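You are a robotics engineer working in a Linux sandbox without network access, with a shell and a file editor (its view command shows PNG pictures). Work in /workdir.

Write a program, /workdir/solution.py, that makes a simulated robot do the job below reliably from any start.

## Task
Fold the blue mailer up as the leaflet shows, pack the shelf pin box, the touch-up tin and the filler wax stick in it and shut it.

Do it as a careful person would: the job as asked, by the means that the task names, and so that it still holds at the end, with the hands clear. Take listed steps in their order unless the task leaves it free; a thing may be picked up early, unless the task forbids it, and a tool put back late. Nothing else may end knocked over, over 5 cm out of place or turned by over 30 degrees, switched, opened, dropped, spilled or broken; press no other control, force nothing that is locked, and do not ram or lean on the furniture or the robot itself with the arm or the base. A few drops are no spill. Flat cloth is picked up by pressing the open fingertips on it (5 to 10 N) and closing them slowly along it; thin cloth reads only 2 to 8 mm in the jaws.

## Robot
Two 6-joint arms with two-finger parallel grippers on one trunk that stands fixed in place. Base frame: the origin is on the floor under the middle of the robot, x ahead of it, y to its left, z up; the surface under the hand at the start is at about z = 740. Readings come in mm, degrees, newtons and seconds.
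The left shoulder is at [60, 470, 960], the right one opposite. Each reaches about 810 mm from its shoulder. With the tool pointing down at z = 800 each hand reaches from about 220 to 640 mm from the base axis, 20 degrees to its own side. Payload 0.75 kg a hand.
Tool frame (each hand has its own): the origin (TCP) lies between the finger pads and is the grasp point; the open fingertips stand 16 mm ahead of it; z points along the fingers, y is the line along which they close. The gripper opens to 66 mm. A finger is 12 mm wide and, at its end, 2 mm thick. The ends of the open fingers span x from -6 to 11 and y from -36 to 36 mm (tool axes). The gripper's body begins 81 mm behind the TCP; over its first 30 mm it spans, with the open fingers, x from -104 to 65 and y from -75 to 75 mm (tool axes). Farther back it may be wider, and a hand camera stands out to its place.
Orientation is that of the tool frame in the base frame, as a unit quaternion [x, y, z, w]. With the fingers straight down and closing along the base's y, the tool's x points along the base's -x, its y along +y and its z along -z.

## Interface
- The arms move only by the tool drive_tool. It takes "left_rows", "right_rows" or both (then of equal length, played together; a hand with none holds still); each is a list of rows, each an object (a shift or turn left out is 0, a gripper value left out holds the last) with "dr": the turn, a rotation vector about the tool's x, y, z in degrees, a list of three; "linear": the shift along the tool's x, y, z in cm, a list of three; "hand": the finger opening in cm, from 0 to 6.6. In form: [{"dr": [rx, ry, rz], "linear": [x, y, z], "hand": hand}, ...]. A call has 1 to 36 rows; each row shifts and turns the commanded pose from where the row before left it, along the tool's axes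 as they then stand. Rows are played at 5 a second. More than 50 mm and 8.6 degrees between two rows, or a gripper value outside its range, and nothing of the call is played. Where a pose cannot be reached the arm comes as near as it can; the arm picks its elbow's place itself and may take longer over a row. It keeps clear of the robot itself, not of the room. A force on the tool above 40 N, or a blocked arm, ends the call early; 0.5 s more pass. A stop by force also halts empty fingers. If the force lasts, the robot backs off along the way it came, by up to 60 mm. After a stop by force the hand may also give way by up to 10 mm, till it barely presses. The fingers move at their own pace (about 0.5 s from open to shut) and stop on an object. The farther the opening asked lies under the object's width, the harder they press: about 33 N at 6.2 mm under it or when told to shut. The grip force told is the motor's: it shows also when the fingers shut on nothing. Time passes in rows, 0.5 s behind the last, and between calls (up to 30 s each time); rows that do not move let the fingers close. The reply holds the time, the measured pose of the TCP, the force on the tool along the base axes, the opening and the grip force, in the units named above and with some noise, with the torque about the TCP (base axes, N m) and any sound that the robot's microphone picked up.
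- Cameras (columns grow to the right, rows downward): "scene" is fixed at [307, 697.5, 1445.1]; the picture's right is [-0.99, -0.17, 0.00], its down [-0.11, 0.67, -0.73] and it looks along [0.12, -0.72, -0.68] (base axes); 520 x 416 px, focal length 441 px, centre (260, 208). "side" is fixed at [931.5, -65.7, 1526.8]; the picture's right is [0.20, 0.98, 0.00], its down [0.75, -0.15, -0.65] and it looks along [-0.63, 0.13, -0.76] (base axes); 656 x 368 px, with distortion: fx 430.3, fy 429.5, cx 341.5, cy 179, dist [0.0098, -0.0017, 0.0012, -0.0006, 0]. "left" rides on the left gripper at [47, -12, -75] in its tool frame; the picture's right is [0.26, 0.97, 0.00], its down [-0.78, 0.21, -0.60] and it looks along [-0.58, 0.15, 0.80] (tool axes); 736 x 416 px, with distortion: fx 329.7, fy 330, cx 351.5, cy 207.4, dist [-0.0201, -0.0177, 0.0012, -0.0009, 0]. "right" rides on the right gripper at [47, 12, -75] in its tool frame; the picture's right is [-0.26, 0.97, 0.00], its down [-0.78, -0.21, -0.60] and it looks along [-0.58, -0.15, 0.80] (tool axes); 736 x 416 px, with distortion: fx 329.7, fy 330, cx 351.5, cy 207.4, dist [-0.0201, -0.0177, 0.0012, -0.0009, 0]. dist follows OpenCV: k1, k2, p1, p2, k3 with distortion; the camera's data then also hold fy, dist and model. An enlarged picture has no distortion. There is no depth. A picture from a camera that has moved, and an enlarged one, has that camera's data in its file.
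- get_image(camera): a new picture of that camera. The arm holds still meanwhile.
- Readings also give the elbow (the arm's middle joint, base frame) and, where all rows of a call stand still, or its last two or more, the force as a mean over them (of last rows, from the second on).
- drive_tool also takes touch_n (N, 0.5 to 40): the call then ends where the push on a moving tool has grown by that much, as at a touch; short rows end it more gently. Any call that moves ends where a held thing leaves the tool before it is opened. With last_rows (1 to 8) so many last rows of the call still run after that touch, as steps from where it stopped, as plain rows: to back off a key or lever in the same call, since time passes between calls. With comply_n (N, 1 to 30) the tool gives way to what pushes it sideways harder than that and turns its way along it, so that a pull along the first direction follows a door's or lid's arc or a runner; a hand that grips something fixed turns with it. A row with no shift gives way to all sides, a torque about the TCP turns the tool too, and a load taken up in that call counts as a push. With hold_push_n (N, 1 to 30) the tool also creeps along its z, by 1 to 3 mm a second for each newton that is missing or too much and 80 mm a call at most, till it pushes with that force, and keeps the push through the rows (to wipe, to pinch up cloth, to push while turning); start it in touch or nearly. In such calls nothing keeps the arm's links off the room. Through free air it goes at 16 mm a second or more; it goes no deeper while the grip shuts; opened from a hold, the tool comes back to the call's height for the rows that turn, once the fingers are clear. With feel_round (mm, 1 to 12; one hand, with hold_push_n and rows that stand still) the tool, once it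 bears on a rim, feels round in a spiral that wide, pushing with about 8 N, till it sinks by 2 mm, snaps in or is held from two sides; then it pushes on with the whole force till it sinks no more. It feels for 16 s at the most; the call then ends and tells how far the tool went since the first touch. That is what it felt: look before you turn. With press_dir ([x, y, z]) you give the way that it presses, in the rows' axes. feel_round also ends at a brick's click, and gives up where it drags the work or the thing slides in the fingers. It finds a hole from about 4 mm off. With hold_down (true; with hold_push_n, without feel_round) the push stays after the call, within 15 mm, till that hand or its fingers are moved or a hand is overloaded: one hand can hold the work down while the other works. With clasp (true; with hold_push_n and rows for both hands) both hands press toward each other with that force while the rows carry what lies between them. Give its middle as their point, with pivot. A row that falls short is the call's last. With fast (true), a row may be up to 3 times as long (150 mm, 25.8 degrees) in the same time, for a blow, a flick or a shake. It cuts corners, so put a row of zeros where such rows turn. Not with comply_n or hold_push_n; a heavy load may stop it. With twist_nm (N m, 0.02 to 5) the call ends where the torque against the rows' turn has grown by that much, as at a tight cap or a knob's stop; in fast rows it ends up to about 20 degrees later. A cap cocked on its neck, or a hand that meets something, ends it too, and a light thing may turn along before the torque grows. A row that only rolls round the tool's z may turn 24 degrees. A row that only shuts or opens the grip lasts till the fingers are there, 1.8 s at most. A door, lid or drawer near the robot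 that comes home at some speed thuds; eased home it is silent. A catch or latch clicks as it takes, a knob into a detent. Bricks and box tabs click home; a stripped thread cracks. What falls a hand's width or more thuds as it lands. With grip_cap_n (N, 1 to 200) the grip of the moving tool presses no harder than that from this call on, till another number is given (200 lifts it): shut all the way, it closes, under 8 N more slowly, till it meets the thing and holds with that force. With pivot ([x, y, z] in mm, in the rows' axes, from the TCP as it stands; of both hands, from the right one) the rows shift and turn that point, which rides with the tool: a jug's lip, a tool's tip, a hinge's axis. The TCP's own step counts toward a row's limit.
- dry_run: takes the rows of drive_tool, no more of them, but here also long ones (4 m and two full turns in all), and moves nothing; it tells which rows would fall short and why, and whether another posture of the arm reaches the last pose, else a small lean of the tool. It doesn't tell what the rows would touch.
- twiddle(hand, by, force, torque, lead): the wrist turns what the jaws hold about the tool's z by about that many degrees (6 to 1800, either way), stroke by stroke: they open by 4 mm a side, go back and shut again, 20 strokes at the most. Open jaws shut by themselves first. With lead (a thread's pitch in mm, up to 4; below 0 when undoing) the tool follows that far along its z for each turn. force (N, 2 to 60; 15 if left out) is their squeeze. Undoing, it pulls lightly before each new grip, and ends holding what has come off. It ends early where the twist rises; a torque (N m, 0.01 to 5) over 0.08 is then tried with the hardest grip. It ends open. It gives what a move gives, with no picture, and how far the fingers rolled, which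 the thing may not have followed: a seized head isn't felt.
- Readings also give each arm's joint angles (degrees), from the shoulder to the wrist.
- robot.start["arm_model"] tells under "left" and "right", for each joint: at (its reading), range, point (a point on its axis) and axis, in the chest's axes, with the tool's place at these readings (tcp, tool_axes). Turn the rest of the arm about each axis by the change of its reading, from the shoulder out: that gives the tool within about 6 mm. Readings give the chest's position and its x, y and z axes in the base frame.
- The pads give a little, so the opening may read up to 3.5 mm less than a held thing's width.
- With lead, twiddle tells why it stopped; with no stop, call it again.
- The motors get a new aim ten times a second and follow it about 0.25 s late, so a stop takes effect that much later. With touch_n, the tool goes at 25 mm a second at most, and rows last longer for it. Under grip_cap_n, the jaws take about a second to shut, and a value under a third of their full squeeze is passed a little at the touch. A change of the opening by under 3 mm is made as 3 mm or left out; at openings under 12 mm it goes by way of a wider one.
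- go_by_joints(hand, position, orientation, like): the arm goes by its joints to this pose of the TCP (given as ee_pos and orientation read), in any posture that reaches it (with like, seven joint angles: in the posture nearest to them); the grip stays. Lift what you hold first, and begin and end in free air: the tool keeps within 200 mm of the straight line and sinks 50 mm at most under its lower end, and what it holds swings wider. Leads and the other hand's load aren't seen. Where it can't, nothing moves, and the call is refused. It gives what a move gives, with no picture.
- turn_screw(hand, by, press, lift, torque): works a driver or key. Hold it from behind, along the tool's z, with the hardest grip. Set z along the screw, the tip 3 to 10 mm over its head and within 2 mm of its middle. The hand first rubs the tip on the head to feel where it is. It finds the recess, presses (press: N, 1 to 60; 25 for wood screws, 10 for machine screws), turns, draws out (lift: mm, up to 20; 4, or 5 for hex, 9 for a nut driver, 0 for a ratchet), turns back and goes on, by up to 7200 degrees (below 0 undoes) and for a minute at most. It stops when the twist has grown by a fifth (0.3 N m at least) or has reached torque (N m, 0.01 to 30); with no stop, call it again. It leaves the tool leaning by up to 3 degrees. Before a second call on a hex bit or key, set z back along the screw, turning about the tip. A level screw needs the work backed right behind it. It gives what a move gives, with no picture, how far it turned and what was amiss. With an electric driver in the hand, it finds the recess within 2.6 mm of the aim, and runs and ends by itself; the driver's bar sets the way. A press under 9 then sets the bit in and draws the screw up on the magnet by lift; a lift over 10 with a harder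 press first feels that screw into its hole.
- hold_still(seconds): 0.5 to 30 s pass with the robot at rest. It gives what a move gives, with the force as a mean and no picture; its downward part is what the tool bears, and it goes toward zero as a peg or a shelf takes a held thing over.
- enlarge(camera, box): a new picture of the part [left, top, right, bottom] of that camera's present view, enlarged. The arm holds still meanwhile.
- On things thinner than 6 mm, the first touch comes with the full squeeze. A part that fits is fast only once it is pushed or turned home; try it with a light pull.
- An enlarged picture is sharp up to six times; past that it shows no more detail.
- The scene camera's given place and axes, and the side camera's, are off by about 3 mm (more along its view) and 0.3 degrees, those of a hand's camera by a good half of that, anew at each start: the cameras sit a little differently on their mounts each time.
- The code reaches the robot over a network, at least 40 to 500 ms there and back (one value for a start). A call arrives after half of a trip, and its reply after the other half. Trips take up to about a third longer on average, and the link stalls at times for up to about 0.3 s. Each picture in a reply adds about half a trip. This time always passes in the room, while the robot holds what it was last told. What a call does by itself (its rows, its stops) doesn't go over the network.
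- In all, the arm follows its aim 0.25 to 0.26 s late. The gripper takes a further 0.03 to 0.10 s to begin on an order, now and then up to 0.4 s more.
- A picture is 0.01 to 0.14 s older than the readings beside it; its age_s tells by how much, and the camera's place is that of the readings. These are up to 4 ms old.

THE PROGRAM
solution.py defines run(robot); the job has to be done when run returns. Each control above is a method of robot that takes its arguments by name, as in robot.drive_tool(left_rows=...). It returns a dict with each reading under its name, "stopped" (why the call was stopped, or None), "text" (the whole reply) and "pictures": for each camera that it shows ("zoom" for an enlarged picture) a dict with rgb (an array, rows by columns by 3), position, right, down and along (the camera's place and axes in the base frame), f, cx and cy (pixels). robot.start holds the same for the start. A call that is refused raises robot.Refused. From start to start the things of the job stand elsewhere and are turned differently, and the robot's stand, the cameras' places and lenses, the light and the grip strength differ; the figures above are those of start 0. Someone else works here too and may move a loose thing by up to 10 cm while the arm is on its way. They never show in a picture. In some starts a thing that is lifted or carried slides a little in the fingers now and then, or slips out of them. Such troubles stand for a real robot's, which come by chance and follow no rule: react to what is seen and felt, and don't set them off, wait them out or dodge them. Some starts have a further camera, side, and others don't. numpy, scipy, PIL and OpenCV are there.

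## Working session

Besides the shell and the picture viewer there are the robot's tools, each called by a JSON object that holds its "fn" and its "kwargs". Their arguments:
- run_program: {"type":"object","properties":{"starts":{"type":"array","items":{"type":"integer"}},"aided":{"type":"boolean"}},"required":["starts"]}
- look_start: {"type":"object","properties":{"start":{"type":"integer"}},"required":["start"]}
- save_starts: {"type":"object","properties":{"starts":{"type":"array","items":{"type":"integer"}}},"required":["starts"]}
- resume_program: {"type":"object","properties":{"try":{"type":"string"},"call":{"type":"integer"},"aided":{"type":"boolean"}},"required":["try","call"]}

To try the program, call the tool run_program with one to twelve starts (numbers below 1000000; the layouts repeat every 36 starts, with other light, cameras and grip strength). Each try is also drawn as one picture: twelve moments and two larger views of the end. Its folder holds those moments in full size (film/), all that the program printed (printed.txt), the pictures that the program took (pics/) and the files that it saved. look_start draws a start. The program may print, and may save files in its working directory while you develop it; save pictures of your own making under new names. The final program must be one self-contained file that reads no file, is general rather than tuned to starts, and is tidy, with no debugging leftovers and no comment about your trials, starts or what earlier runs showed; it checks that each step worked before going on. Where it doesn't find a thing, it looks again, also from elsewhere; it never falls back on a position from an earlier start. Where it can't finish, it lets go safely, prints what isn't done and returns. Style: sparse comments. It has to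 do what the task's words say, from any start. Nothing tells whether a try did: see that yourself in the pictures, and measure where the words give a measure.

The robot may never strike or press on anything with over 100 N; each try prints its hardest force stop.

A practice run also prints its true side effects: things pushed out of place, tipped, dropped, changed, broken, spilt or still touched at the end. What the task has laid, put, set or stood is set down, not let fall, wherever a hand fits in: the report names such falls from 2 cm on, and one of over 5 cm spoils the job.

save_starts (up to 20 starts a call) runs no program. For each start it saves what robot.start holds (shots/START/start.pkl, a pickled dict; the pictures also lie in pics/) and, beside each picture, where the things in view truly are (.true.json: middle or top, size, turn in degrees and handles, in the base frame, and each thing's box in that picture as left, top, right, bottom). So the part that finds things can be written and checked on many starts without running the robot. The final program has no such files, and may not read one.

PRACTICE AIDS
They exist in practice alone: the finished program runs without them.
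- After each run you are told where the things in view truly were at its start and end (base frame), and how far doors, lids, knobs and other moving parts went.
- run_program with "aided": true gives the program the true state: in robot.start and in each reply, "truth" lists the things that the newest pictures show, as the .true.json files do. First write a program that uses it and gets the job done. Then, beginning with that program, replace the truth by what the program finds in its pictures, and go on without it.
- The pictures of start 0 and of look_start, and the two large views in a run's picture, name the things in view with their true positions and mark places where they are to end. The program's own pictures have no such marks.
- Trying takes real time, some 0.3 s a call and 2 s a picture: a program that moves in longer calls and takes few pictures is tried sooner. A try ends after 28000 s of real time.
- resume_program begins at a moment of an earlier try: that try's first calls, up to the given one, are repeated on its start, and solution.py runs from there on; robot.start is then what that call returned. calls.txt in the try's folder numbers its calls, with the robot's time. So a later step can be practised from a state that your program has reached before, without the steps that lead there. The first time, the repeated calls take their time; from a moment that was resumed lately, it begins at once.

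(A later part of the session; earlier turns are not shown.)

```bash
cd /workdir && sed -n 1,560p solution.py
```

```text
"""Folds the blue mailer up, packs the three things in it and shuts it."""
import re
from collections import Counter
from functools import partial
from itertools import product

import cv2
import numpy as np
from scipy.ndimage import gaussian_filter, map_coordinates
from scipy.spatial import ConvexHull
from scipy.spatial.transform import Rotation

inv, norm = np.linalg.inv, np.linalg.norm
HANDS = ('left', 'right')
SIGN = {'left': 1, 'right': -1}


def vec(*a):
    return np.array(a, float)


def unit(v):
    return np.asarray(v, float) / norm(v)


def spin(w):
    return cv2.Rodrigues(np.asarray(w, float))[0]


def rot(axis, deg):
    return spin(unit(axis) * np.radians(deg))


def rotvec(R):
    return Rotation.from_matrix(R).as_rotvec()


def frame(R, p):
    M = np.eye(4)
    M[:3, :3], M[:3, 3] = R, p
    return M


def about(axis, point, deg):
    R = rot(axis, deg)
    return frame(R, point - R @ point)


def placed(place):
    """The frame of something that stands at x, y, z, turned about the vertical."""
    return frame(rot([0, 0, 1], place[3]), place[:3])


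def place_of(M):
    return vec(*M[:3, 3], np.degrees(np.arctan2(M[1, 0], M[0, 0])))


def apply(M, X):
    return np.asarray(X, float) @ M[:3, :3].T + M[:3, 3]


# ---------------------------------------------------------------- the blank
# Blank axes: u towards the lid, v to the left, w up; origin under the middle of the floor panel.

def blank_panels():
    def both(half):
        return half + [(u, -v) for u, v in half[::-1]]

    notch = [(-115.3 + 10.6 * np.sin(a), 10.8 * np.cos(a)) for a in np.radians([0, 30, 60, 85])]
    corner = [(255.7 + 19 * np.sin(a), 58.7 + 19 * np.cos(a)) for a in np.radians([0, 22, 45, 68, 90])]
    ear = [(57.3, 90), (57.3, 137), (60.3, 140.2), (97.3, 140.2), (111.7, 115.3), (113.3, 90)]
    wing = [(117.7, 82), (121, 92.7), (125.7, 101), (133.3, 111), (143.3, 121), (162, 134.3),
            (194.7, 134.3), (213, 82)]
    table = [('floor', None, (0, 0), (1, 0), both([(-54, 93.3), (54, 93.3)]), []),
             ('front', 'floor', (-54, 0), (0, 1), both([(-54, 91), (-115.3, 91)] + notch), range(1, 10)),
             ('back', 'floor', (54, 0), (0, -1), both([(54, 91), (114.8, 91)]), []),
             ('lid', 'back', (114.8, 0), (0, -1), both([(114.8, 83.2), (219.1, 83.2)]), []),
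             ('tuck', 'lid', (219.1, 0), (0, -1), both([(219.1, 77.7)] + corner), range(11))]
    for hand, s in SIGN.items():
        side = [('front ear', 'front', 90, [(-u, v) for u, v in ear], range(5)),
                ('back ear', 'back', 90, ear, range(5)),
                ('wing', 'lid', 82, wing, range(7)),
                ('outer', 'floor', 93.3, [(-55.6, 93.3), (-55.6, 154.3), (55.6, 154.3), (55.6, 93.3)], [0, 2]),
                ('top', hand + ' outer', 154.3, [(-51.7, 154.3), (-51.7, 161.1), (51.7, 161.1), (51.7, 154.3)], []),
                ('inner', hand + ' top', 161.1,
                 [(-51.7, 161.1), (-48.7, 220.7), (48.7, 220.7), (51.7, 161.1)], range(3))]
        for name, parent, v0, outline, cut in side:
            table.append((hand + ' ' + name, parent, (0, s * v0), (s, 0), [(u, s * v) for u, v in outline], cut))
    return table


def spread(outline, sides, step=8):
    """Points all over a panel."""
    axes = [np.linspace(a, b, int((b - a) / step) + 2) for a, b in zip(outline.min(0), outline.max(0))]
    points = np.stack(np.meshgrid(*axes, [1.5]), -1).reshape(-1, 3)
    return points[(points[:, :2] @ sides[:, :2].T + sides[:, 2]).max(1) < 1]


class Blank:
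    """Rigid panels on hinges, with points along their edges."""

    def __init__(self):
        table = blank_panels()
        self.names = [t[0] for t in table]
        self.index = {n: i for i, n in enumerate(self.names)}
        self.parent = [self.index.get(t[1], -1) for t in table]
        self.pivot = np.array([(*t[2], 1.5) for t in table])
        self.axis = np.array([(*t[3], 0.) for t in table])
        self.outline = [np.array(t[4], float) for t in table]
        self.sides = [ConvexHull(o).equations for o in self.outline]
        self.corners = [np.array([(*p, w) for p in o for w in (0.5, 2.5)]) for o in self.outline]
        self.grid = [spread(o, sides) for o, sides in zip(self.outline, self.sides)]
        self.moved_by = np.eye(len(table), dtype=bool)
        for i, p in enumerate(self.parent[1:], 1):
            self.moved_by[i] |= self.moved_by[p]
        edges = []
        for i, (o, t) in enumerate(zip(self.outline, table)):
            turn = np.sign(np.sum(o[:, 0] * np.roll(o[:, 1], -1) - o[:, 1] * np.roll(o[:, 0], -1)))
            edges += [(i, o[k], o[(k + 1) % len(o)], turn, k in t[5]) for k in range(len(o))]
        for su in (1, -1):
            for sv in (1, -1):
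                o = np.array([(17, 84.7), (39.7, 84.7), (39.7, 89.3), (17, 89.3)]) * (su, sv)
                edges += [(0, o[k], o[(k + 1) % 4], -su * sv, True) for k in range(4)]
        rows = []
        for i, a, b, turn, cut in edges:
            along, length = unit(b - a), norm(b - a)
            n = max(1, round(length / (4 if cut else 8)))
            for s in (np.arange(n) + 0.5) / n:
                rows.append((i, *(a + s * (b - a)), along[1] * turn, -along[0] * turn, cut))
        rows = np.array(rows)
        self.panel, self.point, self.out, self.cut = rows[:, 0].astype(int), rows[:, 1:3], rows[:, 3:5], rows[:, 5] > 0

    def frames(self, pose, angles):
        F = [placed(pose)]
        for i in range(1, len(self.names)):
            F.append(F[self.parent[i]] @ about(self.axis[i], self.pivot[i], angles[i]))
        return np.array(F)

    def hits(self, F, eye, X):
        """Where the rays from eye through X meet each panel (1 is at X, inf is a miss)."""
        t = np.full((len(F), len(X)), np.inf)
        for i, M in enumerate(F):
            e, d = apply(inv(M), eye), (X - eye) @ M[:3, :3]
            with np.errstate(divide='ignore', invalid='ignore'):
                s = (1.5 - e[2]) / d[:, 2]
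                q = e[:2] + s[:, None] * d[:, :2]
                inside = (q @ self.sides[i][:, :2].T + self.sides[i][:, 2]).max(1) < 0
            t[i] = np.where(inside & (s > 0), s, np.inf)
        return t


BLANK = Blank()


# ---------------------------------------------------------------- the arms

def cuboid(x0, x1, y0, y1, z0, z1):
    return np.array([(x, y, z) for x in (x0, x1) for y in (y0, y1) for z in (z0, z1)], float)


def gripper_parts(gap):
    """Corner points of the gripper's convex parts, in tool axes."""
    sections = [(16, -4, 8, -1, 2), (-36, -24, 24, 4, 23), (-54, -31, 28, 6, 26), (-73, -19, 17, 8, 26)]
    parts = [np.array([(x, s * (gap / 2 + y), z) for z, x0, x1, y0, y1 in sections
                       for x in (x0, x1) for y in (y0, y1)], float) for s in (1, -1)]
    return parts + [cuboid(-42, 16, -76, 76, -100, -73), cuboid(-42, 22, -25, 25, -200, -100),
                    cuboid(-108, -42, -23, 23, -125, -85), cuboid(16, 65, -25, 25, -100, -70)]


class Arm:
    def __init__(self, model, chest):
        used = [i for i, a in enumerate(model['axis']) if norm(a) > 0.5]
        self.used = used
        self.zero = np.array(model['at'], float)[used]
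        self.range = np.array(model['range'], float)[used]
        self.point = np.array(model['point'], float)[used] + chest
        self.axis = np.array([unit(model['axis'][i]) for i in used])
        U, _, V = np.linalg.svd(np.array(model['tool_axes'], float).T)
        self.tool = frame(U @ V, np.array(model['tcp']) + chest)

    def chain(self, q):
        """The tool's pose and the joints' axes and places."""
        M, axes, points = np.eye(4), [], []
        for a, p, turn in zip(self.axis, self.point, q - self.zero):
            axes.append(M[:3, :3] @ a)
            points.append(apply(M, p))
            M = M @ about(a, p, turn)
        return M @ self.tool, np.array(axes), np.array(points)

    def solve(self, P, q=None):
        """Joint angles for the pose P (the nearest to q, if given) and the miss in mm."""
        fresh = q is None
        q = np.array(self.zero if fresh else q, float)
        for _ in range(60):
            M, axes, points = self.chain(q)
            e = np.r_[P[:3, 3] - M[:3, 3], 200 * rotvec(P[:3, :3] @ M[:3, :3].T)]
            if norm(e) < 0.02:
                break
            J = np.hstack([np.cross(axes, M[:3, 3] - points), 200 * axes]).T
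            step = np.degrees(np.linalg.solve(J.T @ J + 30 * np.eye(6), J.T @ e))
            q += step / max(1, abs(step).max() / 20)
            q[2] = max(q[2], self.range[2, 0] + 14)
        if fresh:
            if q[4] < 0:
                q[3:] = q[3] + 180, -q[4], q[5] + 180
            return self.solve(P, (q + 180) % 360 - 180)
        return q, norm(e)

    def weight_torque(self, q):
        M, axes, p = self.chain(q)
        masses = [(1, 0.8, 0.3 * p[1] + 0.7 * p[2]), (2, 0.3, (p[2] + p[3]) / 2), (3, 0.4, (p[3] + p[4]) / 2),
                  (5, 0.96, apply(M, [-15, 0, -95]))]
        torque = np.zeros(6)
        for last, mass, centre in masses:
            k = slice(last + 1)
            torque[k] += np.sum(axes[k] * np.cross(centre - p[k], [0, 0, -0.00981 * mass]), 1)
        return torque


# ---------------------------------------------------------------- pictures

class View:
    def __init__(self, picture, white=1):
        U, _, V = np.linalg.svd(np.array([picture[k] for k in ('right', 'down', 'along')], float).T)
        self.pose = frame(U @ V, picture['position'])
        self.f = vec(picture['f'], picture.get('fy', picture['f']))
        self.centre = vec(picture['cx'], picture['cy']) - 0.5
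        self.dist = np.array(picture.get('dist', np.zeros(5)), float)
        self.rgb = gaussian_filter(np.float32(picture['rgb'] / np.asarray(white)), (0.7, 0.7, 0))
        self.size = vec(*self.rgb.shape[1::-1])
        red, green, blue = np.moveaxis(self.rgb, 2, 0)
        self.blue = blue - red
        self.hue = self.blue / (red + green + blue + 30)
        self.slope = np.gradient(self.blue)[::-1]
        self.hidden = np.zeros(self.blue.shape, np.uint8)

    def project(self, X):
        c = (X - self.pose[:3, 3]) @ self.pose[:3, :3]
        p = np.clip(c[..., :2] / np.maximum(c[..., 2:], 1), -40, 40)
        k1, k2, p1, p2, _ = self.dist
        x, y = p[..., 0], p[..., 1]
        r2 = np.minimum(x * x + y * y, 2.2)
        k = 1 + k1 * r2 + k2 * r2 * r2
        p = np.stack([x * k + 2 * p1 * x * y + p2 * (r2 + 2 * x * x),
                      y * k + 2 * p2 * x * y + p1 * (r2 + 2 * y * y)], -1)
        return p * self.f + self.centre

    def depth(self, X):
        return (X - self.pose[:3, 3]) @ self.pose[:3, 2]

    def sample(self, image, p, order=1):
        return map_coordinates(image, [p[..., 1], p[..., 0]], order=order, mode='nearest')

    def hide(self, parts, margin):
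        mask = np.zeros_like(self.hidden)
        for X in parts:
            d = self.depth(X) - 8
            front, behind = X[d > 0], X[d <= 0]
            if len(front):
                s = (d[d > 0, None] / (d[d > 0, None] - d[d <= 0]))[..., None]
                X = np.vstack([front, (front[:, None] * (1 - s) + behind * s).reshape(-1, 3)])
                cv2.fillConvexPoly(mask, cv2.convexHull(self.project(X).astype(np.int32)), 1)
        self.hidden |= cv2.dilate(mask, np.ones((2 * margin + 1,) * 2, np.uint8))

    def shows(self, p):
        return np.all((p > 2) & (p < self.size - 3), -1) & (self.sample(self.hidden, p, 0) == 0)


def edge_points(view, F, panels=None):
    """The blank's edges that should show as blue against something else."""
    eye, M = view.pose[:3, 3], F[BLANK.panel]
    face = np.einsum('ni,ni->n', M[:, :3, 2], eye - M[:, :3, 3]) - 1.5
    local = np.c_[BLANK.point, np.where(face > 0, 3., 0.)]
    X = np.einsum('nij,nj->ni', M[:, :3, :3], local) + M[:, :3, 3]
    out = np.einsum('nij,nj->ni', M[:, :3, :2], BLANK.out)
    p, dist = view.project(X), norm(eye - X, axis=1)
    along = view.project(X + np.cross(M[:, :3, 2], out)) - p
    n = np.c_[along[:, 1], -along[:, 0]] / (norm(along, axis=1)[:, None] + 1e-9)
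    n *= np.sign(np.sum(n * (view.project(X + out) - p), 1))[:, None]
    keep = view.shows(p) & (view.depth(X) > 30) & (abs(face) > 0.15 * dist)
    keep = np.flatnonzero(keep if panels is None else keep & panels[BLANK.panel])
    X, out, p, n, dist, panel = X[keep], out[keep], p[keep], n[keep], dist[keep], BLANK.panel[keep]
    own = (panel, np.arange(len(X)))
    t = BLANK.hits(F, eye, X - out)
    t[own] = np.inf
    seen = t.min(0, initial=np.inf) > 1 - 2 / dist
    t = BLANK.hits(F, eye, X + 3 * out)
    t[own] = np.inf
    seen &= t.min(0, initial=np.inf) > 1 - 2 / dist
    clear = np.isinf(t.min(0, initial=np.inf))
    rim = 3 * np.sum(out * (eye - X), 1) / dist * view.f[0] / dist
    use = seen & (clear | (rim > 1.5) & BLANK.cut[keep])
    return X[use], p[use], n[use], panel[use]


def find_edges(view, p, n, reach):
    """How far along n the blue ends, and whether it does."""
    s = np.arange(-reach - 3, reach + 3.1, 0.5)
    q = p[:, None] + s[:, None] * n[:, None]
    gx, gy = (view.sample(g, q) for g in view.slope)
    fall = -(gx * n[:, :1] + gy * n[:, 1:])
    hue, shown = view.sample(view.hue, q), view.shows(q)
    inner, outer = np.roll(hue, 5, 1), np.minimum(np.roll(hue, -2, 1), np.roll(hue, -4, 1))
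    good = (inner > 0.1) & (outer < 0.75 * inner) & (fall > 0.9 * np.hypot(gx, gy)) & (fall > 2.5)
    good &= (fall >= np.roll(fall, 1, 1)) & (fall > np.roll(fall, -1, 1)) & (abs(s) <= reach)
    good &= np.roll(shown, 5, 1) & np.roll(shown, -5, 1)
    score = np.where(good, np.minimum(fall, 10) / (1 + (1.5 * s / reach) ** 2), 0)
    k, i = np.clip(score.argmax(1), 1, len(s) - 2), np.arange(len(p))
    a, b, c = fall[i, k - 1], fall[i, k], fall[i, k + 1]
    return s[k] + 0.25 * (c - a) / np.maximum(2 * b - a - c, 1e-6), score[i, k] > 0


def edge_gradient(view, X, p, n):
    """Pixels along n for each mm that X moves along the base axes."""
    return np.stack([np.sum((view.project(X + 0.1 * e) - p) * n, 1) / 0.1 for e in np.eye(3)], 1)


def shifted(M, twist):
    return frame(spin(twist[3:]) @ M[:3, :3], M[:3, 3] + twist[:3])


TABLE = 740.
OPEN = 66.
BENCH = cuboid(-250, 172, -620, 620, 770, 833)


class Stuck(Exception):
    """A move or a check has not gone as it should."""


def lean(azimuth, tilt, roll=0):
    """The tool tilted from straight down towards an azimuth; at roll 0 the jaws close level."""
    return rot([0, 0, 1], azimuth) @ rot([0, 1, 0], -tilt) @ np.diag([-1., 1, -1]) @ rot([0, 0, 1], roll)


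def tip_at(R, point, tip=(2, 0, 16)):
    return frame(R, np.asarray(point, float) - R @ np.asarray(tip, float))


def blend(A, B, t):
    return frame(A[:3, :3] @ spin(t * rotvec(A[:3, :3].T @ B[:3, :3])), (1 - t) * A[:3, 3] + t * B[:3, 3])


def strides(A, B, mm, degrees):
    D = inv(A) @ B
    return max(1, int(np.ceil(max(norm(D[:3, 3]) / mm, np.degrees(norm(rotvec(D[:3, :3]))) / degrees))))


class Hand:
    """One arm: its calibration, and the command that makes its soft joints go where they should."""

    STIFFNESS = vec(2.7, 4, 3.9, 1, 2.5, 0.5)
    spot = vec(0, 0, 16)
    unsure = False
    PRIOR = np.r_[np.full(6, 2.5), 7, 5, 4, np.full(3, 0.003), np.full(3, 2), np.full(3, 0.003)]

    def __init__(self, name, start):
        self.name, self.sign = name, SIGN[name]
        self.arm = Arm(start['arm_model'][name], np.array(start['chest position'], float))
        self.errors = np.zeros(18)
        self.play = np.array([vec(0.17, 1.15, 0.53, 0.3, 0.3, 0.3), vec(0, 0.17, 0.09, 0.3, 0.3, 0)])
        self.samples = []
        self.read(start)
        self.forget()

    def read(self, reply):
        self.reading = frame(Rotation.from_quat(reply[self.name + '_orientation']).as_matrix(),
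                             reply[self.name + '_ee_pos'])
        self.posture = list(map(float, reply[self.name + '_joint angles']))
        self.q = self.arm.solve(self.reading, np.array(self.posture)[self.arm.used])[0]
        self.gap = reply[self.name + '_finger_gap']
        self.force = np.array(reply[self.name + '_wrist_force'], float)

    def forget(self):
        self.aim, self.drift, self.grip = self.q.copy(), np.zeros(6), self.gap + 0.01
        self.command = self.lead(self.aim, np.zeros(3))

    def base(self, errors):
        foot = frame(np.eye(3), self.arm.point[0])
        return shifted(foot, errors[6:12]) @ inv(foot)

    def pose(self, q=None, errors=None):
        errors = self.errors if errors is None else errors
        return self.base(errors) @ self.arm.chain((self.q if q is None else q) + errors[:6])[0]

    def camera(self, q, given, errors=None):
        errors = self.errors if errors is None else errors
        return self.pose(q, errors) @ shifted(inv(self.arm.chain(q)[0]) @ given, errors[12:])

    def joints(self, P, near=None):
        q, miss = self.arm.solve(inv(self.base(self.errors)) @ P, None if near is None else near + self.errors[:6])
        q = q - self.errors[:6]
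        if miss > 0.5 or q[4] < 6 or np.any(q < self.arm.range[:, 0] + 2) or np.any(q > self.arm.range[:, 1] - 2):
            return None
        return q

    def bearing(self, point):
        x, y = point[:2] - self.arm.point[0, :2]
        return np.degrees(np.arctan2(y, x))

    def reaches(self, *poses):
        q = None
        for P in poses:
            q = self.joints(P, q)
            if q is None:
                return False
        return True

    def parts(self, q=None, gap=None):
        q = self.q if q is None else q
        M, axes, p = self.arm.chain(q + self.errors[:6])
        parts = [apply(M, X) for X in gripper_parts(self.gap if gap is None else gap)]
        for a, b, across in ((p[5], p[4], axes[4]), (p[4], p[2], axes[2]), (p[2], p[1], axes[1]),
                             (p[1], p[1] - [0, 0, 120], axes[1])):
            along = unit(b - a)
            link = frame(np.c_[across, np.cross(along, across), along], a)
            parts.append(apply(link, cuboid(-38, 38, -38, 38, 0, norm(b - a) + 25)))
        return [apply(self.base(self.errors), X) for X in parts]

    def lead(self, q, push):
        """Takes q as the new aim and gives the command, which leads it by friction, sag and push."""
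        self.drift = np.clip(self.drift + (q - self.aim) / 0.12, -1, 1)
        self.aim, self.push = q, push
        M, axes, points = self.arm.chain(q)
        torque = np.cross(axes, apply(M, self.spot) - points) @ push / 1000
        drag, load = self.resistance(q)
        return self.arm.chain(q + self.play[0] * drag + self.play[1] * load + torque / self.STIFFNESS)[0]

    def resistance(self, q):
        load = -self.arm.weight_torque(q)
        return self.drift * np.r_[1, 0.25 + 0.1 * abs(load[1]), 1, 1, 1, 1], load

    def learn_play(self):
        lag = self.arm.solve(self.command, self.q)[0] - self.q
        self.samples.append((abs(self.drift) == 1, *self.resistance(self.q), lag))
        moved, drag, load, lag = map(np.array, zip(*self.samples))
        for j in range(6):
            A, b = np.c_[drag[:, j], load[:, j]][moved[:, j]], lag[moved[:, j], j]
            self.play[:, j] += np.linalg.solve(A.T @ A + np.diag([2, 10]), A.T @ (b - A @ self.play[:, j]))


class Rig:
    """Both arms and the cameras."""

    def __init__(self, robot):
        self.robot = robot
        self.hands = {name: Hand(name, robot.start) for name in HANDS}
        self.left, self.right = self.hands.values()
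        self.cameras = {name: View(picture) for name, picture in robot.start['pictures'].items()}
        self.fixed = [name for name in self.cameras if name not in HANDS]
        self.mounts = {name: inv(hand.reading) @ self.cameras[name].pose for name, hand in self.hands.items()}
        self.white, self.clicks = {}, 0

    def other(self, hand):
        return self.right if hand is self.left else self.left

    def call(self, name, **arguments):
        try:
            reply = getattr(self.robot, name)(**arguments)
        except self.robot.Refused as refusal:
            raise Stuck(refusal)
        if 'left_ee_pos' in reply:
            for hand in self.hands.values():
                hand.read(reply)
        self.clicks += str(reply.get('heard', '')).count('click')
        return reply

    def play(self, tracks, carrying=False, **options):
        """tracks: for each hand a list of (joint angles, push, grip), all of one length."""
        rows, step = {hand: [] for hand in tracks}, []
        for number, steps in enumerate(zip(*tracks.values())):
            ends = {hand: (hand.command, hand.lead(q, push)) for hand, (q, push, _) in zip(tracks, steps)}
            n = max(strides(*pair, 48, 8.2) for pair in ends.values())
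            step += [number] * n
            for (hand, (A, B)), (_, _, grip) in zip(ends.items(), steps):
                for k in range(n):
                    D = inv(blend(A, B, k / n)) @ blend(A, B, (k + 1) / n)
                    row = {'linear': (D[:3, 3] / 10).tolist(), 'dr': np.degrees(rotvec(D[:3, :3])).tolist()}
                    if grip != hand.grip:
                        row['hand'] = float(np.clip(grip, 0, OPEN)) / 10
                    rows[hand].append(row)
                    hand.grip = grip
                hand.command = B
        for k in range(0, len(step), 36):
            reply = self.call('drive_tool', **{h.name + '_rows': r[k:k + 36] for h, r in rows.items()}, **options)
            why = reply['stopped'] or next((key for key in reply if 'out of reach' in key), None)
            if why:
                for hand in self.hands.values():
                    if hand in tracks:
                        hand.forget()
                    self.reset(hand)
                row = re.search(r'row (\d+).*left the tool', why)
                if carrying or not row:
                    raise Stuck(why)
                rest = step[min(k + int(row[1]), len(step) - 1)]
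                return self.play({hand: steps[rest:] for hand, steps in tracks.items()}, **options)
        return reply

    def track(self, hand, poses, grip=None, push=None, speed=20):
        """Straight lines through the poses; grip and push may be given for each of them."""
        n = len(poses)
        grips = np.broadcast_to(hand.grip if grip is None else grip, n)
        pushes = np.broadcast_to(np.zeros(3) if push is None else push, (n, 3))
        q, A, g0, f0, steps = hand.aim, hand.pose(hand.aim), hand.grip, hand.push, []
        for B, g1, f1 in zip(poses, grips, pushes):
            m = max(strides(A, B, speed, min(7, speed / 3)), int(norm(f1 - f0) / 6))
            for t in np.arange(1, m + 1) / m:
                q = hand.joints(blend(A, B, t), q)
                if q is None:
                    raise Stuck('the %s hand does not reach' % hand.name)
                steps.append((q, f0 + t * (f1 - f0), g0 + t * (g1 - g0) if np.ndim(grip) else g1))
            A, g0, f0 = B, g1, f1
        return steps

    def move(self, hand, *poses, grip=None, push=None, speed=20, **options):
        return self.play({hand: self.track(hand, poses, grip, push, speed)}, **options)

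    def swing(self, hand, P, grip=None):
        """Through free air, joint by joint."""
        q = hand.joints(P)
        if q is None:
            raise Stuck('the %s hand does not reach' % hand.name)
        n = int(max(strides(hand.pose(hand.aim), P, 35, 7), abs(q - hand.aim).max() / 7)) + 1
        t = np.r_[np.arange(1, n) / n, 1 - 0.3 / n, 1]
        grip = hand.grip if grip is None else grip
        self.play({hand: [(hand.aim + s * (q - hand.aim), np.zeros(3), grip) for s in t]})

    def reset(self, hand):
        """Gives the hand's command anew, since a stop changes it by an unknown amount."""
        try:
            reply = self.call('go_by_joints', hand=hand.name, position=hand.command[:3, 3].tolist(), like=hand.posture,
                              orientation=Rotation.from_matrix(hand.command[:3, :3]).as_quat().tolist())
            hand.unsure = bool(reply['stopped'])
        except Stuck:
            hand.unsure = True
        if hand.unsure:
            hand.command = hand.reading

    def mask(self, view, name, target):
        far = view.depth(target) + 60
        parts = [X for hand in self.hands.values() for k, X in enumerate(hand.parts())
                 if view.depth(X).min() < far and (hand.name != name or k < 2)]
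        if name in self.fixed and view.pose[0, 3] < 172:
            parts.append(BENCH)
        view.hide(parts, 3)
        view.name = name
        return view

    def view(self, name, points):
        """A camera's view of a point, or its enlarged view of several."""
        camera, hand = self.cameras[name], self.hands.get(name)
        if np.ndim(points) == 1:
            picture = self.call('get_image', camera=name)['pictures'][name]
        else:
            if hand:
                camera.pose = hand.pose() @ self.mounts[name]
            p = camera.project(points)
            low, high = np.clip(p.min(0), 0, camera.size), np.clip(p.max(0), 0, camera.size)
            if np.any(high - low < 20):
                return None
```

```bash
cd /workdir && sed -n 560,1130p solution.py
```

```text
                return None
            picture = self.call('enlarge', camera=name, box=[int(v) for v in (*low, *high)])['pictures']['zoom']
        view = View(picture, self.white.get(name, 1))
        if hand:
            view.q, view.given = hand.q.copy(), view.pose
        view.pose = hand.camera(view.q, view.given) if hand else camera.pose.copy()
        return self.mask(view, name, np.mean(np.atleast_2d(points), 0))


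# ---------------------------------------------------------------- finding and following the blank

def top_view(view, image, centre, half, step, z):
    g = np.arange(-half, half + step / 2, step)
    X = np.stack(np.broadcast_arrays(centre[0] + g[:, None], centre[1] + g, z), -1)
    p = view.project(X)
    return view.sample(image, p), view.shows(p) & (view.depth(X) > 30)


def search_blank(views):
    """The flat blank's place and turn, roughly, and how well it matches (1 at best)."""
    step, half, reach, centre = 5, 650, 300, (400, 50)
    vote = weight = 0
    for view in views:
        hue, seen = top_view(view, view.hue, centre, half, step, TABLE + 3)
        vote, weight = vote + seen * np.clip((hue - 0.12) / 0.05, -1, 1), weight + seen
    vote = (vote / np.maximum(weight, 1)).astype(np.float32)
    best = (-np.inf, None)
    for yaw in range(-180, 180, 3):
        shape = np.zeros((2 * reach // step + 1,) * 2, np.uint8)
        for outline in BLANK.outline:
            p = (outline @ rot([0, 0, 1], yaw)[:2, :2].T + reach) / step
            cv2.fillPoly(shape, [np.round(p[:, ::-1] * 16).astype(np.int32)], 1, shift=4)
        template = 2. * shape - cv2.dilate(shape, np.ones((9, 9), np.uint8))
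        score = cv2.matchTemplate(vote, template.astype(np.float32), cv2.TM_CCORR) / abs(template).sum()
        i, j = np.unravel_index(score.argmax(), score.shape)
        if score[i, j] > best[0]:
            best = score[i, j], vec(centre[0] + i * step + reach - half, centre[1] + j * step + reach - half, TABLE, yaw)
    return best[1], best[0]


def table_colour(view, box):
    """The table's colour beside the flat blank, at a brightness of 1."""
    x, y = np.meshgrid(np.arange(210, 680, 10), np.arange(-500, 550, 10))
    X = np.stack([x, y, np.full(x.shape, TABLE)], -1)
    u, v, _ = np.moveaxis(apply(inv(placed(box)), X), -1, 0)
    p = view.project(X)
    p = p[view.shows(p) & (view.depth(X) > 30) & (abs(v) > np.interp(u, [60, 70, 230, 240], [235, 155, 155, 90]))]
    colour = np.array([np.median(view.sample(view.rgb[..., k], p)) if len(p) > 30 else 1 for k in range(3)])
    return np.clip(colour / colour.mean(), 0.8, 1.2)


class Fit:
    """Fits the box's pose, its hinge angles and the cameras' poses to the blue edges in some views."""

    def __init__(self, views, pose, angles, pose_sd, angle_sd, camera_sd, reaches):
        n = len(angles)
        sd = np.r_[pose_sd, pose_sd, 0, pose_sd / 3, angle_sd, np.tile(np.repeat(camera_sd, 3), len(views))]
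        prior = np.diag(1 / np.maximum(sd, 1e-5) ** 2)
        cameras, x = [view.pose for view in views], np.zeros(len(sd))
        for reach in reaches:
            F = BLANK.frames(pose + x[:4], angles + x[4:4 + n])
            axes = np.einsum('nij,nj->ni', F[:, :3, :3], BLANK.axis)
            pivots = np.einsum('nij,nj->ni', F[:, :3, :3], BLANK.pivot) + F[:, :3, 3]
            axes[0], pivots[0] = (0, 0, 1), F[0, :3, 3]
            J, d, found, panels, scale = [], [], [], [], []
            for k, view in enumerate(views):
                X, p, normal, panel = edge_points(view, F)
                px = float(np.clip(reach * view.f[0] / norm(F[0, :3, 3] - view.pose[:3, 3]), 2.5, 45))
                offset, ok = find_edges(view, p, normal, px)
                g = edge_gradient(view, X, p, normal)
                turns = np.einsum('nji,ni->nj', np.cross(axes, X[:, None] - pivots), g) * np.radians(1)
                turns *= BLANK.moved_by[panel]
                rows = np.zeros((len(X), len(sd)))
                rows[:, :3], rows[:, 3], rows[:, 5:4 + n] = g, turns[:, 0], turns[:, 1:]
                rows[:, 4 + n + 6 * k:10 + n + 6 * k] = -np.c_[g, np.cross(X - view.pose[:3, 3], g)]
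                for store, part in zip((J, d, found, panels, scale), (rows, offset, ok, panel, np.full(len(X), px))):
                    store.append(part)
            J, d, found, panels, scale = map(np.concatenate, (J, d, found, panels, scale))
            dx = np.zeros(len(sd))
            for share in (1, 0.6, 0.35, 0.35):
                w = found / (1 + ((d - J @ dx) / (share * scale)) ** 2) ** 2 / np.maximum(1, scale / 3) ** 2
                self.information = J.T @ (J * w[:, None])
                dx = np.linalg.solve(self.information + prior, J.T @ (w * d) - prior @ x)
            x += dx
            for view, camera, twist in zip(views, cameras, x[4 + n:].reshape(-1, 6)):
                view.pose = shifted(camera, twist)
        self.pose, self.angles = pose + x[:4], angles + x[4:4 + n]
        self.sd = np.sqrt(np.diag(inv(self.information + prior)))
        self.matched = np.bincount(panels[found & (abs(d - J @ dx) < 0.5 * scale)], minlength=n)
        self.expected = np.bincount(panels, minlength=n)
        self.share = self.matched.sum() / max(self.expected.sum(), 1)


class Match:
    """Scores a shape of the blank by the blue areas and blue edges that it explains in some views."""

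    def __init__(self, views, centre):
        self.views, self.maps = views, []
        for view in views:
            scale = view.f[0] / norm(centre - view.pose[:3, 3])
            vote = np.clip((view.hue - 0.11) / 0.06, -1, 1) * (view.hidden == 0) / scale ** 2
            size = np.hypot(*view.slope)
            n = -np.stack(view.slope, -1) / (size[..., None] + 1e-6)
            p = np.argwhere(size > 2.5)[:, ::-1]
            n = n[p[:, 1], p[:, 0]]
            inner, outer = view.sample(view.hue, p - 2.5 * n), np.minimum(*[view.sample(view.hue, p + s * n) for s in (1, 2)])
            edge = (inner > 0.1) & (outer < 0.75 * inner)
            edge &= size[p[:, 1], p[:, 0]] >= np.maximum(view.sample(size, p + n), view.sample(size, p - n))
            near = []
            for angle in np.arange(16) * np.pi / 8:
                x, y = p[edge & (n @ (np.cos(angle), np.sin(angle)) > 0.92)].T
                free = np.ones(size.shape, np.uint8)
                free[y, x] = 0
                near.append(np.exp(-0.5 * (cv2.distanceTransform(free, cv2.DIST_L2, 3) / (0.7 + 1.6 * scale)) ** 2))
            self.maps.append((vote.astype(np.float32), np.array(near)))

    def areas(self, F):
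        total = 0
        for view, (vote, _) in zip(self.views, self.maps):
            shape = np.zeros(vote.shape, np.uint8)
            for M, corners in zip(F, BLANK.corners):
                cv2.fillConvexPoly(shape, cv2.convexHull(np.int32(8 * view.project(apply(M, corners)))), 1, shift=3)
            total += vote[shape > 0].sum()
        return total

    def edges(self, F):
        total = 0
        for view, (_, near) in zip(self.views, self.maps):
            _, p, n, _ = edge_points(view, F)
            x, y = np.round(p).astype(int).T
            total += np.sum(near[np.round(np.arctan2(n[:, 1], n[:, 0]) * 8 / np.pi).astype(int) % 16, y, x] - 0.4)
        return total

    def score(self, pose, angles):
        F = BLANK.frames(pose, angles)
        if min(apply(M, corners)[:, 2].min() for M, corners in zip(F, BLANK.corners)) < TABLE - 8:
            return -np.inf
        return self.areas(F) / 60 + self.edges(F)

    def shift(self, pose, angles):
        """The pose at which the shape covers the most blue."""
        best = self.areas(BLANK.frames(pose, angles))
        for step in (40, 20, 10, 5, 3):
            for _ in range(5):
                tries = [pose + s * step * way for s in (1, -1) for way in np.diag([1, 1, 0, 0.3])[[0, 1, 3]]]
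                areas = [self.areas(BLANK.frames(p, angles)) for p in tries]
                if max(areas) <= best:
                    break
                best, pose = max(areas), tries[np.argmax(areas)]
        return pose

    def scan(self, pose, angles, expected, earlier):
        """The angles that fit best when those of the expected hinges are tried over their whole range."""
        def value(a):
            return self.score(pose, a) - sum(min(abs(a[i] - e) / 4, 6) for i, e in expected.items())

        each = np.eye(len(angles))
        ways = [(i, each[i]) for i in sorted(expected)]
        ways += [(i, each[i] - each[BLANK.parent[i]]) for i in expected
                 if BLANK.parent[i] in expected and BLANK.axis[i] @ BLANK.axis[BLANK.parent[i]] > 0]
        for _ in range(3):
            before = angles
            for i, way in ways:
                low = -90 if BLANK.names[i] == 'lid' else -50 if 'ear' in BLANK.names[i] else -12
                tries = np.arange(low, max(expected[i], earlier[i]) + 27, 4)
                angles = max([angles] + [angles + (a - angles[i]) * way for a in tries], key=value)
            if len(ways) == 1 or abs(angles - before).max() < 5:
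                break
        return angles


FLAT = np.zeros(len(BLANK.names))


def locate_camera(view, pose, camera_sd):
    fit = Fit([view], pose, FLAT, 0, FLAT, camera_sd, (25, 20, 14, 10, 7, 5, 3, 2, 2, 2))
    return fit.information[-6:, -6:] if fit.matched.sum() > 70 and fit.share > 0.55 else None


def calibrate(hand, sightings):
    """Joint offsets and the places of the arm's foot and camera, from views of the flat blank."""
    def misses(errors):
        rows = []
        for view, _ in sightings:
            C = hand.camera(view.q, view.given, errors)
            rows.append(np.r_[C[:3, 3] - view.pose[:3, 3], rotvec(C[:3, :3] @ view.pose[:3, :3].T)])
        return np.array(rows)

    floor = np.diag(np.repeat([0.25, 0.001], 3) ** 2)
    weights = np.array([inv(inv(H + np.diag(np.repeat([1e-4, 1], 3))) + floor) for _, H in sightings])
    trust = np.ones(len(sightings))
    for _ in range(5):
        r = misses(hand.errors)
        J = np.stack([(misses(hand.errors + 0.01 * e) - r) / 0.01 for e in np.diag(hand.PRIOR)], -1)
        A = np.einsum('n,nia,nij->naj', trust, J, weights)
        step = np.linalg.solve(np.einsum('naj,njb->ab', A, J) + np.eye(18),
                               -np.einsum('naj,nj->a', A, r) - hand.errors / hand.PRIOR)
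        hand.errors = hand.errors + step * hand.PRIOR
        r = r + J @ step
        trust = 1 / (1 + np.einsum('ni,nij,nj->n', r, weights, r) / 40)
    return trust


# ---------------------------------------------------------------- the things to pack

class Thing:
    def __init__(self, name, size, side, berth, pitches):
        self.name, (self.length, self.width, self.height) = name, size
        self.side, self.berth, self.pitches = side, berth, pitches
        self.round, self.place = self.length == self.width, None

    def corners(self, place=None):
        x, y = self.length / 2, self.width / 2
        return apply(placed(self.place if place is None else place), cuboid(-x, x, -y, y, 0, self.height))


def ramp(x, low, high):
    return np.clip((x - low) / (high - low), 0, 1).astype(np.float32)


def patch(length, width, yaw, shift, step):
    """An averaging kernel over a turned rectangle."""
    g = np.arange(-(48 // step), 48 // step + 1) * step
    X = np.stack(np.meshgrid(g, g, indexing='ij'), -1) @ rot([0, 0, 1], yaw)[:2, :2] - (shift, 0)
    return np.prod(ramp((length / 2, width / 2) - abs(X), -step / 2, step / 2), -1)


def mean_under(image, kernel):
    return cv2.filter2D(image, -1, kernel / kernel.sum(), borderType=cv2.BORDER_CONSTANT)


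def block_score(inside, length, width, yaw, step):
    core = patch(length, width, yaw, 0, step)
    rims = [patch(length + a, width + b, yaw, 0, step) - core for a, b in ((10, 0), (0, 10))]
    return mean_under(inside, core) - sum(mean_under(inside, rim) for rim in rims) / 2


def spot(view, thing, place, half):
    """The best match for a thing lying near a place, as (score, place)."""
    step = 1 if half < 100 else 1.5 if thing.round else 3
    red, green, blue = np.moveaxis(np.log(view.rgb + 10), 2, 0)

    def above(image, height):
        values, seen = top_view(view, image, place, half, step, place[2] + height)
        return np.where(seen, values, np.nan)

    if thing.round:
        level = cv2.GaussianBlur(above((red + green + blue) / 3, thing.height), (0, 0), 0.8 / step)
        gx, gy = np.nan_to_num(np.gradient(level, step))
        size = np.hypot(gx, gy) + 1e-9

        def edge(radius, sign, angle):
            facing = np.maximum(sign * (gx * np.cos(angle) + gy * np.sin(angle)) / size, 0)
            M = np.float32([[1, 0, -radius * np.sin(angle) / step], [0, 1, -radius * np.cos(angle) / step]])
            return cv2.warpAffine(facing ** 8 * size / np.hypot(size, 0.005), M, level.shape)

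        scores = {0: sum(0.7 * edge(24.3, -1, a) + 0.3 * edge(21, 1, a) for a in np.arange(32) * np.pi / 16) / 32}
    else:
        letters = np.ones((int(7 / step) | 1,) * 2, np.uint8)
        tint = np.minimum(*[cv2.morphologyEx(np.nan_to_num(above(red - green, height)), cv2.MORPH_CLOSE, letters)
                            for height in (1, thing.height)])
        scores, yaws = {}, range(0, 180, 3 if step == 1 else 10)
        if thing.width < 30:
            label = ramp(tint, 0.3, 0.55)
            scores = {yaw: block_score(label, 48, thing.width, yaw, step) for yaw in yaws}
        else:
            card = ramp(tint, 0.05, 0.13) - ramp(tint, 0.55, 0.7)
            band = card * ramp(np.nan_to_num(above(blue - red, thing.height)), 0, 0.15)
            for yaw in yaws:
                ends = [mean_under(band, patch(15, 40, yaw, shift, step)) for shift in (26, -26)]
                scores[yaw] = 0.7 * block_score(card, thing.length, thing.width, yaw, step) + 0.3 * abs(ends[0] - ends[1])
    yaw = max(scores, key=lambda yaw: scores[yaw].max())
    i, j = np.unravel_index(scores[yaw].argmax(), scores[yaw].shape)
    return scores[yaw][i, j], vec(place[0] - half + i * step, place[1] - half + j * step, place[2], yaw)


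UP = vec(0, 0, 1)
NONE = np.zeros(3)
HOME = vec(360, 0, TABLE, 0)
WALLS = {-1: 'front', 1: 'back'}
SIDE = (' outer', ' top', ' inner')
TRIES = 7
THINGS = [('shelf pin box', (70, 44, 18), 'left', (3, 36, 180), (0, 8)),
          ('touch-up tin', (48, 48, 18), 'left', (0, -45, -90), (15,)),
          ('filler wax stick', (80, 20, 17), 'right', (1, -3, 180), (0, 8))]


def cos(degrees):
    return np.cos(np.radians(degrees))


def sin(degrees):
    return np.sin(np.radians(degrees))


def lowest_tip(R, gap=OPEN):
    """The lowest point of the open fingers' inner edges, in tool axes."""
    return vec(2 - 6 * np.sign(np.round(R[2, 0], 1)), -gap / 2 * np.sign(R[2, 1]), 16)


def raised(P, height):
    return shifted(P, vec(0, 0, height, 0, 0, 0))


def rest_pose(hand):
    return tip_at(lean(-75 * hand.sign, -6), [285, 300 * hand.sign, 1125])


class Job(Rig):
    def __init__(self, robot):
        super().__init__(robot)
        self.things = [Thing(*row) for row in THINGS]
        self.box, self.angles, self.expected = None, FLAT.copy(), {}
        self.surveyed = self.lid_home = False
        self.done, self.tried, self.locked, self.settled = 0, Counter(), [], []

    def locate(self):
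        """Finds the flat blank and sets the cameras and the arms right by it."""
        middle = vec(400, 50, TABLE)
        views = [self.mask(self.cameras[name], name, middle) for name in self.fixed]
        for hand in self.hands.values():
            self.reset(hand)
        self.play({hand: self.track(hand, [rest_pose(hand)], speed=35) for hand in self.hands.values()})
        wide = [self.view(name, middle) for name in self.cameras]
        self.box, score = search_blank(views + [v for v in wide if v.name in self.fixed])
        self.white = {view.name: table_colour(view, self.box) for view in wide}
        views = [view for view in (self.view(name, self.extent(FLAT)) for name in self.fixed) if view]
        fit = Fit(views, self.box, FLAT, 10, FLAT, (3, 0.005), (14, 10, 7, 5, 3, 2, 2))
        if score < 0.5 or fit.share < 0.5:
            raise Stuck('the blank is not found')
        self.box = fit.pose
        for view in views:
            self.cameras[view.name].pose = view.pose
        for hand in self.hands.values():
            self.survey(hand)
        self.surveyed = True

    def at(self, u, v, w):
        return apply(self.origin(), [u, v, w])

    def origin(self):
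        return placed(self.box)

    def put(self, R, point, tip=(2, 0, 16)):
        return self.origin() @ tip_at(R, point, tip)

    def extent(self, angles, margin=35):
        X = np.vstack([apply(M, corners) for M, corners in zip(BLANK.frames(self.box, angles), BLANK.corners)])
        return np.vstack([X + margin * way for way in np.vstack([np.eye(3), -np.eye(3)[:2]])])

    def expect(self, angles):
        self.expected.update({BLANK.index[name]: angle for name, angle in angles.items()})

    def look(self):
        """Measures the box's pose and folds, most widely those that have been worked on."""
        expected, self.expected = self.expected, {}
        angles, sd = self.angles.copy(), np.full(len(FLAT), 1.)
        angles[list(expected)], sd[list(expected)], sd[self.settled] = list(expected.values()), 5, 0
        for _ in range(3):
            extent = np.vstack([self.extent(angles), self.extent(self.angles)])
            names = self.fixed + [hand.name for hand in self.hands.values() if self.parked(hand)]
            views = [view for view in (self.view(name, extent) for name in names) if view]
            match, before = Match(views, self.at(30, 0, 40)), self.box
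            pose, angles = max(product((before, match.shift(before, angles)), (angles, self.angles)),
                               key=lambda guess: match.score(*guess))
            for reaches in ((10, 7, 5, 3), (5, 4, 3, 2, 2)):
                fit = Fit(views, pose, angles, 6, sd, (0.3, 0.0005), reaches)
                pose, angles = fit.pose, match.scan(fit.pose, fit.angles, expected, self.angles)
            fit = Fit(views, pose, angles, 3, sd, (0.3, 0.0005), (4, 3, 2, 2))
            self.box, self.angles, angles = fit.pose, fit.angles, fit.angles
            if norm((self.box - before)[:2]) < 25:
                break

    def angle(self, name):
        return self.angles[BLANK.index[name]]

    def press(self, hand, R, u, v, force=18, grip=OPEN):
        corner = (2 - 6 * np.sign(round(R[2, 0], 1)), 0, 16)
        self.move(hand, self.put(R, [u, v, 12], corner), speed=15, grip=grip)
        self.move(hand, self.put(R, [u, v, 3], corner), self.put(R, [u, v, 2.5], corner),
                  push=[NONE, -force * UP], speed=4)

    def ease(self, hand, rise=15):
        P = hand.pose(hand.aim)
        self.move(hand, P, *[shifted(P, vec(0, 0, h, 0, 0, 0)) for h in (4, 12, rise)], speed=20)

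    def hold_box(self, hand, grip=8):
        """Holds the floor down on the hand's own side, leaving the other side free."""
        self.hold_floor(hand, 0, 49 * hand.sign, lean(90 * hand.sign, -8), grip=grip)

    def hold_middle(self, hand):
        """Holds the tray down by its floor, clear of the lid's flaps."""
        self.hold_floor(hand, -8, 24 * hand.sign, lean(-90 * hand.sign, 7, 90 * hand.sign), grip=36)

    def scoop(self, hand, R, hinge, out, radius, goal, force):
        """Lifts a flat flap by pressing a fingertip against its edge."""
        hinge, out, tip = vec(*hinge, 0), vec(*out, 0), lowest_tip(R)

        def way(angle):
            return cos(angle) * out + sin(angle) * UP

        def at(angle, r, up=0):
            return self.put(R, hinge + r * way(angle) + up * UP, tip)

        def push(angle, up):
            return self.origin()[:3, :3] @ (up * UP - force * way(angle))

        self.swing(hand, at(0, radius + 10, 70), OPEN)
        for down in (4, 7, 10):
            self.move(hand, at(0, radius + 5, 12))
            self.move(hand, at(0, radius + 5), push=-(down + 1) * UP, speed=4)
            table = self.where(hand, tip)[2]
            self.move(hand, at(0, radius), push=push(0, -down), speed=2)
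            point = self.where(hand, tip)
            miss = (point - hinge) @ out - radius
            if miss > -4 and point[2] < table + 1.2:
                break
            self.move(hand, at(0, radius + 5, 2))
        hinge += np.clip(miss, -3, 3) * out
        arc = goal * np.linspace(0.05, 1, 14)
        self.move(hand, *[at(angle, radius) for angle in arc], push=[push(angle / 2, 1) for angle in arc], speed=8)
        self.call('hold_still', seconds=3)
        self.move(hand, at(goal - 6, radius + 8), at(0.55 * goal, radius + 28))

    def crack_front(self, force):
        """One finger holds the floor down beside the crease while the other lifts the wall by its notch."""
        hand, press = self.left, -1.35 * force * UP

        def at(turn, gap, inside, w=3):
            return self.put(rot([0, 1, 0], turn) @ lean(-90, 27), [inside - 54, 2.5, w], (8, gap / 2, 16))

        self.swing(hand, at(-2.6, OPEN, 12, 90), OPEN)
        self.move(hand, at(-2.6, OPEN, 12, 12), speed=15)
        self.move(hand, *[at(-2.6, OPEN, 12)] * 2, push=[NONE, press], speed=4)
        self.move(hand, *[at(-2.6, 61, 12)] * 5, push=press, grip=42, grip_cap_n=force)
        hand.spot, span = vec(8, 28, 16), hand.gap - 3
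        self.move(hand, at(40, span, 10), push=press, speed=21)
        hand.spot = Hand.spot
        self.move(hand, at(40, span, 10, 5), at(37, span + 4, 8, 12), at(20, OPEN, -1, 14), at(0, OPEN, 0, 30),
                  grip=[span + 3, span + 6, OPEN, OPEN], speed=15)

    def set_crease(self, hand, pose, push, goal, reached):
        """Leans on a fold till it has reached the goal, and holds it there so that the crease sets."""
        aim, held = goal, 0
        for _ in range(12):
            self.call('hold_still', seconds=4)
            angle = reached()
            held += angle > goal - 4
            if held == 3:
                break
            if abs(angle - goal) > 2:
                aim += np.clip(goal - angle, -4, 2.5)
                self.move(hand, pose(aim), push=push, speed=5)

    def push_front(self, goal):
        hand, rest, R, axes = self.left, self.angle('front'), lean(-90, 30), self.origin()[:3, :3]

        def gap(angle):
            return np.interp(angle, [60, 120], [OPEN, 32])

        def at(angle, clear=0):
            r, drop = np.interp(angle, [80, 105], [61.3, 47]), np.interp(angle, [80, 105], [13, 0])
            point = [-54 - r * cos(angle) - 1.5 * sin(angle) - clear, 30, max(2, r * sin(angle) + 1.5 - 1.5 * cos(angle) - drop)]
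            return self.put(R, point, (8, -gap(angle) / 2, 16))

        def push(angle):
            return axes @ vec(np.interp(angle, [30, 70, 150], [8, 4, 3]), 0, np.interp(angle, [30, 90, 150], [2, 0, -5]))

        def reached():
            u, _, w = self.where(hand, (8, -hand.gap / 2, 16))
            return np.degrees(np.arctan2(w - 1.5, -54 - u)) + 2

        self.swing(hand, raised(at(rest, 7), 70), gap(rest))
        self.move(hand, raised(at(rest, 7), 25), at(rest, 7), speed=12)
        arc = np.r_[np.arange(rest, goal - 5, 10), goal]
        self.move(hand, *map(at, arc), push=[push(a) for a in arc], grip=gap(arc), speed=8, grip_cap_n=200)
        self.set_crease(hand, at, push(goal), goal, reached)
        arc = [130, 110, 90, 75]
        self.move(hand, *map(at, arc), shifted(at(75), vec(0, 0, 50, 0, 0, 0)), grip=gap(arc + [75]), speed=15)

    def crack_wing(self, force):
        holder, R = lean(80, 35), lean(-90, 25, -90)
        self.swing(self.right, self.put(holder, [172, -35, 90]), OPEN)
        self.press(self.right, holder, 172, -35, 22)
        self.scoop(self.left, R, (176, 82), (0, 1), 52.3, 46, force)

    def hold_floor(self, hand, u, v, R, force=20, grip=OPEN):
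        self.swing(hand, self.put(R, [u, v, 100]), grip)
        self.press(hand, R, u, v, force, grip)

    def lift_lid(self):
        hand, tip = self.left, (2, 33, 16)

        def under(back):
            lid = back + min(0.5 * back, 12)
            point = [54 + 61 * cos(back) + 60 * cos(lid), 80, 61 * sin(back) + 60 * sin(lid)]
            return self.put(lean(-90, 57, min(0, 1.1 * back - 90)), point, tip)

        self.swing(hand, self.put(lean(-90, 55, -90), [174, 160, 90], tip), OPEN)
        self.move(hand, self.put(lean(-90, 55, -90), [174, 146, 12], tip))
        self.move(hand, *[self.put(lean(-90, 55, -90), [174, v, w], tip) for v, w in ((140, 2), (120, 2), (96, 3))], speed=8)
        self.move(hand, *[under(back) for back in (10, 25, 40, 55, 70, 84)], speed=10)
        away = shifted(under(33), np.r_[self.origin()[:3, 1] * 75, 0, 0, 0])
        self.call('hold_still', seconds=6)
        self.move(hand, under(70), under(50), under(33), away)

    def lid_grip(self, back, lid, depth=0, off=0):
        """The left hand on the lid from the side; lid is its angle to the table."""
        along, face = vec(cos(lid), 0, sin(lid)), vec(-sin(lid), 0, cos(lid))
        z = vec(0, -cos(25), 0) - sin(25) * along
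        point = vec(54 + 60.8 * cos(back), 62, 1.5 + 60.8 * sin(back)) + 42 * along + depth * z + off * face
        return self.put(np.c_[np.cross(-face, z), -face, z], point)

    def fold_back(self, goal):
        """Holds the lid and drives the back wall over with it, leaving the lid bent back out of the way."""
        hand, rest, at, axes = self.left, self.angle('back'), self.lid_grip, self.origin()[:3, :3]
        lid = rest + self.angle('lid')

        def reached():
            w = self.where(hand, (2, 0, 16))[2] - 1.5 - 42 * sin(80)
            return 180 - np.degrees(np.arcsin(np.clip(w / 60.8, 0, 1)))

        off = min(26 * sin(self.angle('left wing')), 20)
        self.swing(hand, raised(at(rest, lid, -125, off), 50), OPEN)
        self.move(hand, at(rest, lid, -95, off))
        self.move(hand, at(rest, lid, 0, off), speed=12)
        self.move(hand, *[at(rest, lid)] * 5, grip=(40, 20, 0, 0, 0), grip_cap_n=200)
        stages = [(max(rest, back), lid) for back, lid in ((70, 40), (90, 30), (105, 22), (120, 20))]
        self.move(hand, *[at(*s) for s in stages], push=[axes @ vec(-sin(b), 0, cos(b)) * b / 25 for b, _ in stages], speed=8)
        self.call('hold_still', seconds=10)
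        self.move(hand, at(130, 50), push=axes @ vec(-2, 0, -6), speed=8)
        self.ease(self.right, 30)
        self.move(self.right, shifted(self.right.pose(self.right.aim), vec(-20, -90, 110, 0, 0, 0)))
        self.move(hand, at(140, 70), at(goal, 80), push=-7 * UP, speed=6)
        self.set_crease(hand, lambda back: at(back, 80), -7 * UP, goal, reached)
        self.move(hand, at(135, 75), at(120, 65), at(105, 50), speed=10)
        self.move(hand, at(95, 40), at(95, 40, -95), grip=OPEN, speed=12)

    def ear_pose(self, hand, end, angle, clear=0):
        """The shut fingertips against an ear; end is -1 at the front wall and 1 at the back wall."""
        s, wall = hand.sign, self.angle('back' if end > 0 else 'front')
        r, off = np.interp(angle, [-30, 100], [38, 33]), 4 + clear
        out, side = 22 / np.tan(np.radians(wall)) - r * sin(angle) + off * cos(angle), r * cos(angle) + off * sin(angle)
        azimuth = np.interp(angle, [-30, 90, 160], [112, 85, 68] if end > 0 else [94, 96, 108])
        roll = np.interp(angle, [-30, 90], [-35, 0]) * (end < 0)
        return self.put(lean(-s * azimuth, 54, s * roll), [end * (54 + out), s * (90 + side), 22])

    def fold_ear(self, hand, end, goal):
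        rest = self.angle('%s %s ear' % (hand.name, 'back' if end > 0 else 'front'))
        axes, s = self.origin()[:3, :3], hand.sign

        def at(angle, clear=0, aside=0, up=0):
            return shifted(self.ear_pose(hand, end, angle, clear), np.r_[axes @ vec(0, s * aside, up), NONE])

        def push(angle):
            return axes @ vec(-end * cos(angle), -s * sin(angle), 0) * np.interp(angle - rest, [0, 120], [0, 3])

        self.swing(hand, at(rest, 20, 50, 60), 0)
        self.move(hand, at(rest, 20, 40, 3), at(rest, 20), speed=12)
        arc = np.r_[np.arange(rest, goal - 7, 15), goal]
        self.move(hand, *map(at, arc), push=[push(a) for a in arc], speed=10)
        self.call('hold_still', seconds=12)
        self.move(hand, at(130), at(100), at(75), at(75, 0, 45, 60), speed=15)

    def right_wall(self, hand, end):
        """Draws a wall upright by its ear, which slips in the light grip once it stands on the floor."""
        s = hand.sign

        def at(u, w):
            return self.put(rot([0, 1, 0], -10) @ lean(-90 * s, 5, -90 * s), [end * u, 89 * s, w])
```

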